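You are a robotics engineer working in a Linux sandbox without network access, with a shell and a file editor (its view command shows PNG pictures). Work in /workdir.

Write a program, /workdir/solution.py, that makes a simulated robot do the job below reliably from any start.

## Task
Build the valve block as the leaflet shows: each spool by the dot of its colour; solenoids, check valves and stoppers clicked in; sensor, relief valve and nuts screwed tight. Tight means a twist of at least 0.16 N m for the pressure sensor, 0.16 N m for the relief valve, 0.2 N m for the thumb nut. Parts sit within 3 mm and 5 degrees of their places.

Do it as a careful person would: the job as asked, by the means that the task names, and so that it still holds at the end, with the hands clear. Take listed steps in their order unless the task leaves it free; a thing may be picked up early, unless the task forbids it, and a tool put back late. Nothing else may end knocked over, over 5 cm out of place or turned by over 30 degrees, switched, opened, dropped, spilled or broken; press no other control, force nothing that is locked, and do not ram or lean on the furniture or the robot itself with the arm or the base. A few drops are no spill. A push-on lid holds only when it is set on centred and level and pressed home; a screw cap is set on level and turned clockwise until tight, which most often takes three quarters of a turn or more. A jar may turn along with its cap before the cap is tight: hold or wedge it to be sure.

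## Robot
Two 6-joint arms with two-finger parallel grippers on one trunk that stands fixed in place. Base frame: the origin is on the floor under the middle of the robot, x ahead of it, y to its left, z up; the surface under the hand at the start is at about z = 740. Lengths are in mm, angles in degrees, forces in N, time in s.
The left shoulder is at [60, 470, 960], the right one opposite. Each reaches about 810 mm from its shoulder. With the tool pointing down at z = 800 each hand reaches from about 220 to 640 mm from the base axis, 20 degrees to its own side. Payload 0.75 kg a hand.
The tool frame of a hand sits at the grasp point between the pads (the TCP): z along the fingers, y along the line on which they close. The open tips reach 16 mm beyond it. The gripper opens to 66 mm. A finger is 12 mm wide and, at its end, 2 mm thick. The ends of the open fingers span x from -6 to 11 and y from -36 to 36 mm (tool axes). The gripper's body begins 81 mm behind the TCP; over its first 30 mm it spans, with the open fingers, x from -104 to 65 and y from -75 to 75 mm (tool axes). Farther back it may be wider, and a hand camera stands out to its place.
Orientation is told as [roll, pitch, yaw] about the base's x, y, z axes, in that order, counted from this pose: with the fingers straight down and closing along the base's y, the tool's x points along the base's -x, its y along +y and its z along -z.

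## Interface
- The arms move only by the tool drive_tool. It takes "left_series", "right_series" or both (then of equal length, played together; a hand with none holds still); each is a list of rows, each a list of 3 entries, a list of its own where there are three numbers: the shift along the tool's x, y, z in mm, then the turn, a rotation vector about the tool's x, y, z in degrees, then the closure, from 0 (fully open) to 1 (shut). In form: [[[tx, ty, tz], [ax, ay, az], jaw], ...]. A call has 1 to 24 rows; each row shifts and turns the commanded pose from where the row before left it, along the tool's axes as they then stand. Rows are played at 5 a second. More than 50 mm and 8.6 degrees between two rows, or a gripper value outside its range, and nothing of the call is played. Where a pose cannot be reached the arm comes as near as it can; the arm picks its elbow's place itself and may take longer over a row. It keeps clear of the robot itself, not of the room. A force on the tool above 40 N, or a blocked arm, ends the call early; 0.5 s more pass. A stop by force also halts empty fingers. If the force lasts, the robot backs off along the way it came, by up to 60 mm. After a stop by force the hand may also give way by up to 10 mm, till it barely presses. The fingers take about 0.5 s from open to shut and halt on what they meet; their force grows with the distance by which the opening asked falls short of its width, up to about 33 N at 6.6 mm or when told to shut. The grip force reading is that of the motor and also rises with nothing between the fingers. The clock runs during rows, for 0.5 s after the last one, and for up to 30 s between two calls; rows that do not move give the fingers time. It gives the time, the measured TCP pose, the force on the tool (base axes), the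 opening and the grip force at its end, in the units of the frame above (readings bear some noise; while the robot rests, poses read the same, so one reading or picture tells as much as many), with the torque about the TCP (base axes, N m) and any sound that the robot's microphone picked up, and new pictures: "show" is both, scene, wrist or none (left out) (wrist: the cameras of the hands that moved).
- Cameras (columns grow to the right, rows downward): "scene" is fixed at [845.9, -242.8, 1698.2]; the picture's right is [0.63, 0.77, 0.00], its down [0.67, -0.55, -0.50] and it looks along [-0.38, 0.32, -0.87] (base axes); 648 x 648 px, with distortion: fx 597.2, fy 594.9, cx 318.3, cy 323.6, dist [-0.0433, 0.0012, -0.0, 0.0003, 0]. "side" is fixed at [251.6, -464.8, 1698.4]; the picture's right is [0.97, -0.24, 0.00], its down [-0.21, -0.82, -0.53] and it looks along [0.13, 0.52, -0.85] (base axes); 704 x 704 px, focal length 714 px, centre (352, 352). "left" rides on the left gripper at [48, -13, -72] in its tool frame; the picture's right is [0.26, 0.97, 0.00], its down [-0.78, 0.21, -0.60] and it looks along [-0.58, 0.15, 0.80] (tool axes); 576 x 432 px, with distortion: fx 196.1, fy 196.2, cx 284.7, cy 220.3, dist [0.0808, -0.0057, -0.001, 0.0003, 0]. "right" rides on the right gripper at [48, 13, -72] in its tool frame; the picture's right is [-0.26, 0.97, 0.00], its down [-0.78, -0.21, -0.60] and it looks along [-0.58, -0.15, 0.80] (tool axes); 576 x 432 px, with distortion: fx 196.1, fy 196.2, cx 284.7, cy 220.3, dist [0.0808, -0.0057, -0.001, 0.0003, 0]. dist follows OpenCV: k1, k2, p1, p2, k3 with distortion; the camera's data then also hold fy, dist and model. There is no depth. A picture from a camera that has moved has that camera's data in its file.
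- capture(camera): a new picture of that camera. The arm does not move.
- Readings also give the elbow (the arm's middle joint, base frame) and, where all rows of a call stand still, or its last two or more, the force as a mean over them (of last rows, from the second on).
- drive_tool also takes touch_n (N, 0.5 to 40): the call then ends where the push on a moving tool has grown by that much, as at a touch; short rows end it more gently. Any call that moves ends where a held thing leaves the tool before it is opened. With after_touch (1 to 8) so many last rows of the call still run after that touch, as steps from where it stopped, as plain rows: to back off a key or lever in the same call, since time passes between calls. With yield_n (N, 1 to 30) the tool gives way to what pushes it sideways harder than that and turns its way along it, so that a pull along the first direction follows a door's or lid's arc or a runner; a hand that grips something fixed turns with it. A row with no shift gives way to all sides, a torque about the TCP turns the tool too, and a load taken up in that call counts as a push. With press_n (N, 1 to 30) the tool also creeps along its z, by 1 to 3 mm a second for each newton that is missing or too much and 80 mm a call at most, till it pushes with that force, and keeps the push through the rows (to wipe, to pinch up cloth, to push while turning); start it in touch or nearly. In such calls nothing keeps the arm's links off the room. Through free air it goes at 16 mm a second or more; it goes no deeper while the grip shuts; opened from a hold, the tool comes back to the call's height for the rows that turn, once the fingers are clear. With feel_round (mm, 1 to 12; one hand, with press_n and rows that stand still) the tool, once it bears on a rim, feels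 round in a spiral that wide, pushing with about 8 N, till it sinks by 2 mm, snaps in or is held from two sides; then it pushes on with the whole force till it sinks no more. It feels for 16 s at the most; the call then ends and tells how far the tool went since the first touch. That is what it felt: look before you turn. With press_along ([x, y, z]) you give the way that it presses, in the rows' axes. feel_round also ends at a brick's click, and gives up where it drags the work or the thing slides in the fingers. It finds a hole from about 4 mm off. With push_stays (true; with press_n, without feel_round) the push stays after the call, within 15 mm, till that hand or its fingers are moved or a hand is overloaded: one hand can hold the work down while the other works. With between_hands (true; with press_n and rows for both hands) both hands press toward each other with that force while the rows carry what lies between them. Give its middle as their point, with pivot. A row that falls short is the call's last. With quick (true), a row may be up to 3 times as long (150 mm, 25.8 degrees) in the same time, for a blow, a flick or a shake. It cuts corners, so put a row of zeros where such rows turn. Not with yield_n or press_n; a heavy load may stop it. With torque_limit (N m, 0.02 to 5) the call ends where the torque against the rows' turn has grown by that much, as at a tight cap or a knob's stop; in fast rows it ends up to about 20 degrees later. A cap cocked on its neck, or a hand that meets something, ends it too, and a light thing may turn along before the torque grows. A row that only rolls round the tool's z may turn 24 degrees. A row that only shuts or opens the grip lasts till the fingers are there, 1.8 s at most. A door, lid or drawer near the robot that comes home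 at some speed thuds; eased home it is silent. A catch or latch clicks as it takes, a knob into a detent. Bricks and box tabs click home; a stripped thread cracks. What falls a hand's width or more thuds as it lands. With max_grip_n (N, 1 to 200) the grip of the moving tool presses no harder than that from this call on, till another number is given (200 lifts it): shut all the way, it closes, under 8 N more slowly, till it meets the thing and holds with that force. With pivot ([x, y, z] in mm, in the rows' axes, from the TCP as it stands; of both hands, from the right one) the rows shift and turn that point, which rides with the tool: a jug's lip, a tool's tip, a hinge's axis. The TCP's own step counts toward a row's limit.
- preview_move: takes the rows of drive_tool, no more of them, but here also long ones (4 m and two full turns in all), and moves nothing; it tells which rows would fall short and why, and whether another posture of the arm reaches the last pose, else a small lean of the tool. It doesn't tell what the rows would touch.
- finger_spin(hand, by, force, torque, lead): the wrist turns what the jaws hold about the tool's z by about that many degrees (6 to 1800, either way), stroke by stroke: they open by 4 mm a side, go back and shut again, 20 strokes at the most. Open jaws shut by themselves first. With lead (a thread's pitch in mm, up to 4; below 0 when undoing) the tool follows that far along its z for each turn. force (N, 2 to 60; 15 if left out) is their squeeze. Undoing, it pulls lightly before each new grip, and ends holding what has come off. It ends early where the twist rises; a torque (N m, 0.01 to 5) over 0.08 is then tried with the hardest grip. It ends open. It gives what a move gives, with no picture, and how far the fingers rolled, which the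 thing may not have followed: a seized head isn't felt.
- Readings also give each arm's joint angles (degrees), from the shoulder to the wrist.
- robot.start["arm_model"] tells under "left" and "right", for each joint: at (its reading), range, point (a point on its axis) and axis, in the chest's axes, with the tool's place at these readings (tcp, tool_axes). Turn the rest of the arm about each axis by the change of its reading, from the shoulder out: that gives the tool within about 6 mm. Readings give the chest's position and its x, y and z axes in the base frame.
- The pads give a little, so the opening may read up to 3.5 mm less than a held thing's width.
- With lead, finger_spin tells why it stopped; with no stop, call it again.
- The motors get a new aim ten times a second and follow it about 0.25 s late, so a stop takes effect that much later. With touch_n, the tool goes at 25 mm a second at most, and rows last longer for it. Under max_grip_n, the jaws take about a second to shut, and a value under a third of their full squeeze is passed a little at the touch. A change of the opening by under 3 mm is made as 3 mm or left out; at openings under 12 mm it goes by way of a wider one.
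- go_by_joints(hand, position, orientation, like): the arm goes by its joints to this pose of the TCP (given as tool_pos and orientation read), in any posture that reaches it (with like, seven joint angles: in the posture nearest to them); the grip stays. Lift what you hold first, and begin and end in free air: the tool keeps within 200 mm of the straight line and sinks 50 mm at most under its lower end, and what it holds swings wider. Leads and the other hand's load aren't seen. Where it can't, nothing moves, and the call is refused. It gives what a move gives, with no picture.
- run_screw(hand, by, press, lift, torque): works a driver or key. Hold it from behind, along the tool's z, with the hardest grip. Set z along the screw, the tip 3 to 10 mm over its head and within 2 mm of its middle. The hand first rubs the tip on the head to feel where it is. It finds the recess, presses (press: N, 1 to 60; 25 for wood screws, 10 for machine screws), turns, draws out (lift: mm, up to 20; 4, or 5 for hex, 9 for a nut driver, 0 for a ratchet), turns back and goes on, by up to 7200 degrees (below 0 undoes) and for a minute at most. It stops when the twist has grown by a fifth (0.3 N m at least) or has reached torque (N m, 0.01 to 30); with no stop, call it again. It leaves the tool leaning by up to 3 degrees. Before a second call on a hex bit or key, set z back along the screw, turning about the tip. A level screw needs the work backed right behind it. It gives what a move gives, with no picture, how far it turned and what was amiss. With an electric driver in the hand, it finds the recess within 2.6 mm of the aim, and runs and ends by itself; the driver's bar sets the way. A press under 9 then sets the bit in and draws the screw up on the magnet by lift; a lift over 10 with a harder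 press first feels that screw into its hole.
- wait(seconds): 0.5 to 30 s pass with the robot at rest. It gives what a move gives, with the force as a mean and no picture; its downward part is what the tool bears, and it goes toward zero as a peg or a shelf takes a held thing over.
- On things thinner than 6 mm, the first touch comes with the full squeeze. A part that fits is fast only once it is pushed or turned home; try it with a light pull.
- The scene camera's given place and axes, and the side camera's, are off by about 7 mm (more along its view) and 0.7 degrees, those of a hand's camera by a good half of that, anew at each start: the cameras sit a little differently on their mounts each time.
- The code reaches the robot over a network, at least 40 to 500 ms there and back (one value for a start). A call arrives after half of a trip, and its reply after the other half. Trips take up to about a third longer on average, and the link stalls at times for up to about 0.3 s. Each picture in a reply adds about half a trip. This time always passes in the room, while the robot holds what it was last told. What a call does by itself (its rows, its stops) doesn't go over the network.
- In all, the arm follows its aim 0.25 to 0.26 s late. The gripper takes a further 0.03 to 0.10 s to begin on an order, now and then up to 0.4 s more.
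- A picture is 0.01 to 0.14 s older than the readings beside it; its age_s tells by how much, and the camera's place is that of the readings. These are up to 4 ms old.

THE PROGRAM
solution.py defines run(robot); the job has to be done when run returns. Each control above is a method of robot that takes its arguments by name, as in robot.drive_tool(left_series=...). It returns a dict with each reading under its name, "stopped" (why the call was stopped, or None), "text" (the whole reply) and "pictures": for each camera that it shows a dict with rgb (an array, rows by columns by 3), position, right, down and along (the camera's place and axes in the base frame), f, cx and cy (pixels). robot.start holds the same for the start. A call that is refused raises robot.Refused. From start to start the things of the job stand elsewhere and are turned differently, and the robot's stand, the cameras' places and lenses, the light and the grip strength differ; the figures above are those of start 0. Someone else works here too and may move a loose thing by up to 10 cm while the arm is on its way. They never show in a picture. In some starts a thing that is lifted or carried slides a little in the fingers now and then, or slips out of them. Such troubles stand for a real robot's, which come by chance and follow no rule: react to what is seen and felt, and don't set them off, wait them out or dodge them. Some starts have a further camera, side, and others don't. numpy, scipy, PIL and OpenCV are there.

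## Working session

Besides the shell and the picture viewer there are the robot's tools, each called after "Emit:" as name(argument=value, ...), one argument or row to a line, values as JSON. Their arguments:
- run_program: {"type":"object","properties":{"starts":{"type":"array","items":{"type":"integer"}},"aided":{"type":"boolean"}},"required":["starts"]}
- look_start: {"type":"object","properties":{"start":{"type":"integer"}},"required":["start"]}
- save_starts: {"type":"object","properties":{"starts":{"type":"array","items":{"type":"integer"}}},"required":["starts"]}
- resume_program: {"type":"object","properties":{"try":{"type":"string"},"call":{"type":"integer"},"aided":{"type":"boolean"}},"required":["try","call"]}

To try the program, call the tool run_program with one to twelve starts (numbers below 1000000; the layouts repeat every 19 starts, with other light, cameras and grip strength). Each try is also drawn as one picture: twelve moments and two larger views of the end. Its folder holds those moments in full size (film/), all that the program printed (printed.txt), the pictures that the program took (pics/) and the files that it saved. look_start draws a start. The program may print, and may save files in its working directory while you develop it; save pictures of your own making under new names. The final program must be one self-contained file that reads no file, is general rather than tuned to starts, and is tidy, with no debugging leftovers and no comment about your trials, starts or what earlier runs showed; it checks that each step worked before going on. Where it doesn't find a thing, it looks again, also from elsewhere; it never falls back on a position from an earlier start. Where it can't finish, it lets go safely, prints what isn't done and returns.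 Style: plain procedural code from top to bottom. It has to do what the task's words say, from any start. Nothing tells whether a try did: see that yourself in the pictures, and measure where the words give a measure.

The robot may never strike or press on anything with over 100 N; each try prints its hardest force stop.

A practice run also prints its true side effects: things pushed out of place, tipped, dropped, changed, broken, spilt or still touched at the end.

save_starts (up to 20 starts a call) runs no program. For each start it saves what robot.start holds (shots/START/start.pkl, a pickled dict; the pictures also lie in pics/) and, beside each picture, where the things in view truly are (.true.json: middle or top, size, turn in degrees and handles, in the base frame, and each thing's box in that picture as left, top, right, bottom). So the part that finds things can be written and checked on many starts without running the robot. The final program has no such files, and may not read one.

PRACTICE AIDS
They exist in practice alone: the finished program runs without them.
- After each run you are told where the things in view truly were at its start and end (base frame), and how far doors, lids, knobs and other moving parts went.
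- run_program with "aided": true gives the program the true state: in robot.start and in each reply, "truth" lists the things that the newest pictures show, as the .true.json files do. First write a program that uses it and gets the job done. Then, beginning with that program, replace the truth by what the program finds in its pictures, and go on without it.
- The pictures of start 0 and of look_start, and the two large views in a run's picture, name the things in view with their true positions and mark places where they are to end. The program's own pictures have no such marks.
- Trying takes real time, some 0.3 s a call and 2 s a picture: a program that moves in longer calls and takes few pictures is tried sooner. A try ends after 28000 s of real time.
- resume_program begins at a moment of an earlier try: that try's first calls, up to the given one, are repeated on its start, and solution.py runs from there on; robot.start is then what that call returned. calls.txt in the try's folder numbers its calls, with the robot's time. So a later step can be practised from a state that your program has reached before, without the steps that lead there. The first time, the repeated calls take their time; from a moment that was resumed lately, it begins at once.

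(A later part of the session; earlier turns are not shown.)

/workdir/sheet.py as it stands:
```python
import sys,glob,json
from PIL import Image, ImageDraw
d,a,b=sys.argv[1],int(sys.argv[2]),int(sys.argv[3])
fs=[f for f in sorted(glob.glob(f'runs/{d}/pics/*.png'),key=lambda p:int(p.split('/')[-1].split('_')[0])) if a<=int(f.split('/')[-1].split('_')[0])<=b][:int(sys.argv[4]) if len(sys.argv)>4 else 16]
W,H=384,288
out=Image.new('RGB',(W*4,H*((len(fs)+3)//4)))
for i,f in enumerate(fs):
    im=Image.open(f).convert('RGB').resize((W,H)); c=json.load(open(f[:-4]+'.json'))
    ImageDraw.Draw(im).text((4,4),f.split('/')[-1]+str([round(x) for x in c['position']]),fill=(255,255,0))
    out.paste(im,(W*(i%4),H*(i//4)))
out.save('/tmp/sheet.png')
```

View /tmp/ends_044.png

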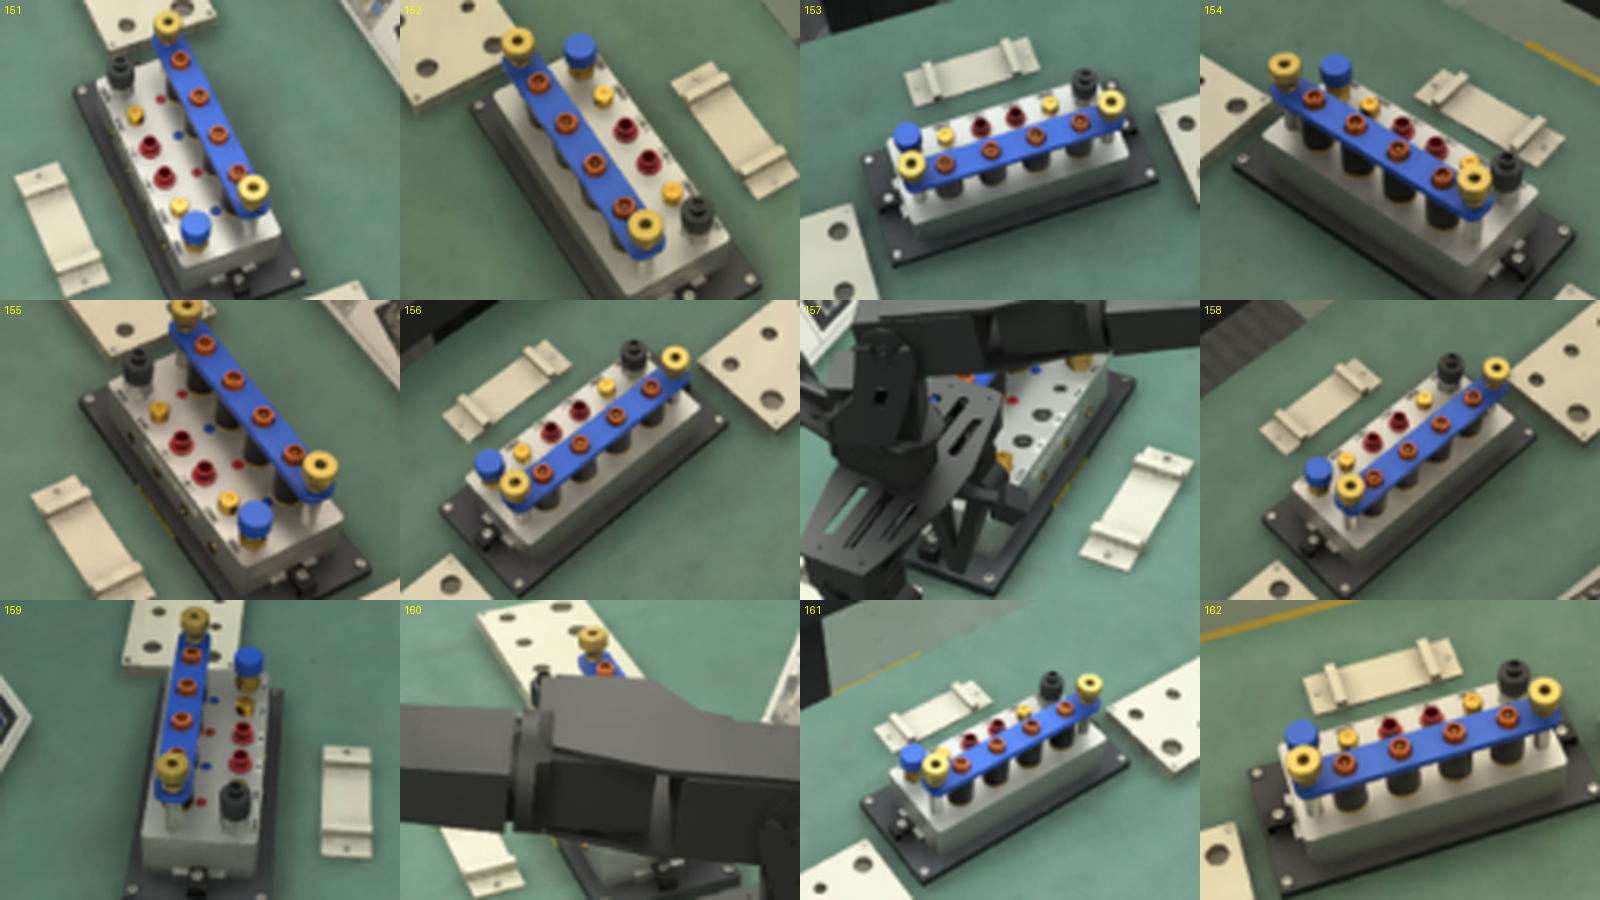

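View /tmp/end_044.png

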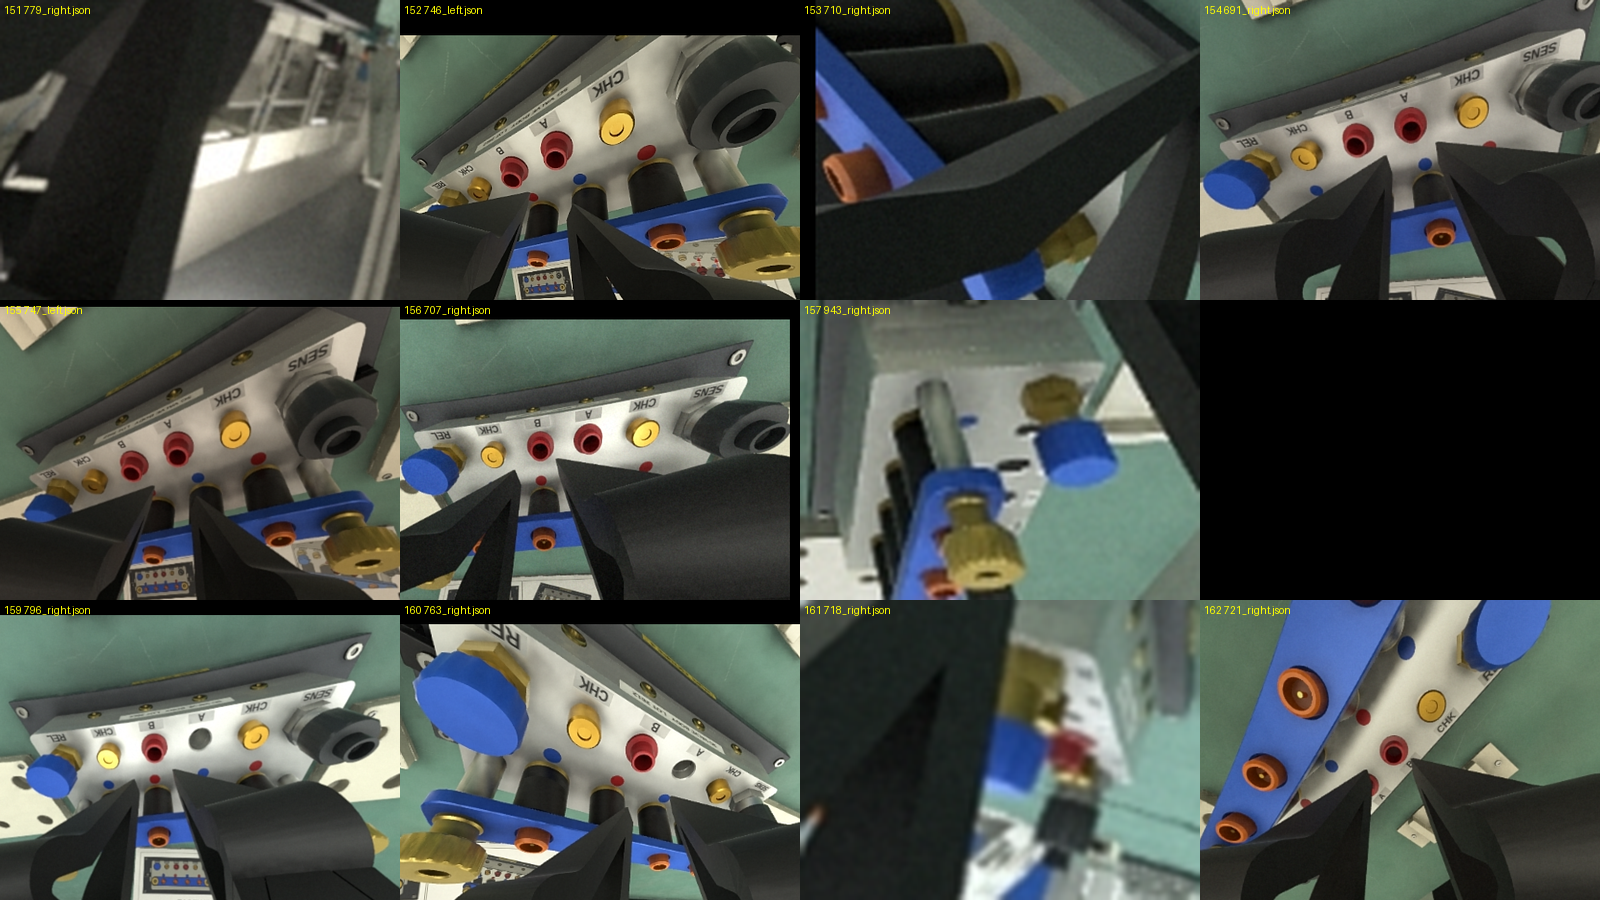

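```bash
cd /workdir; python3 sheet.py 044_start157 900 948 16; grep -c "open(\|pickle\|/workdir" solution.py
```

```text
0
```

View /tmp/sheet.png

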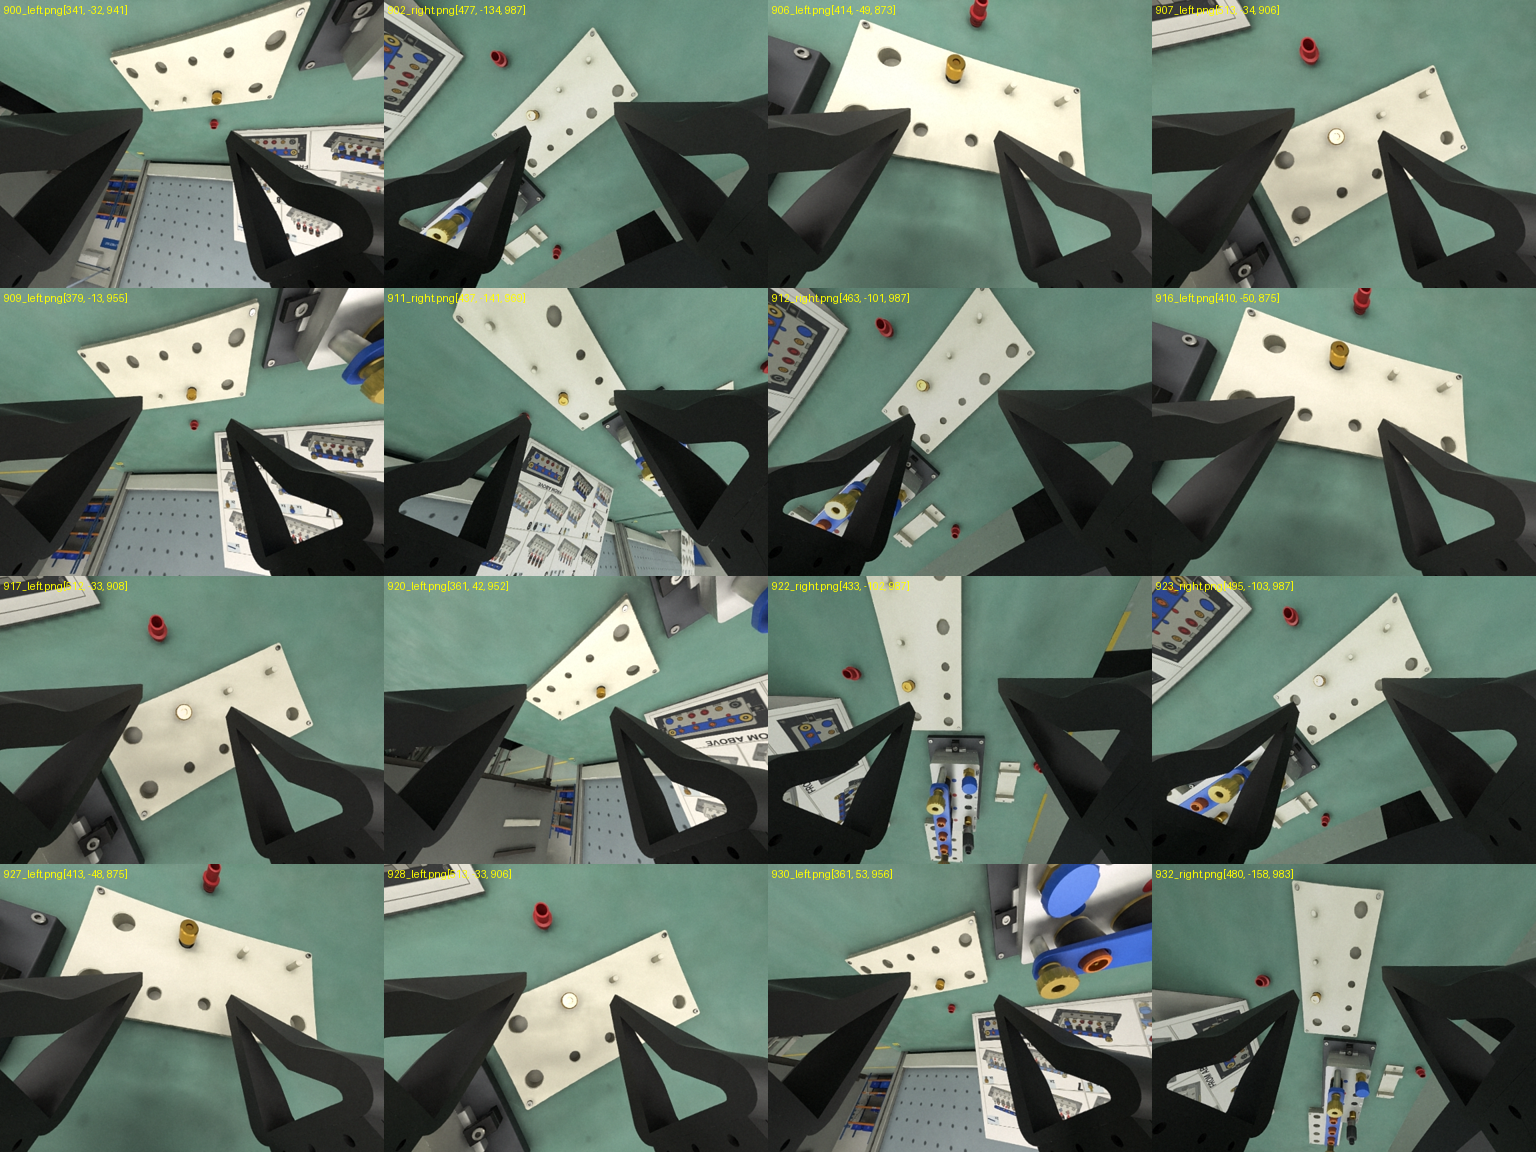

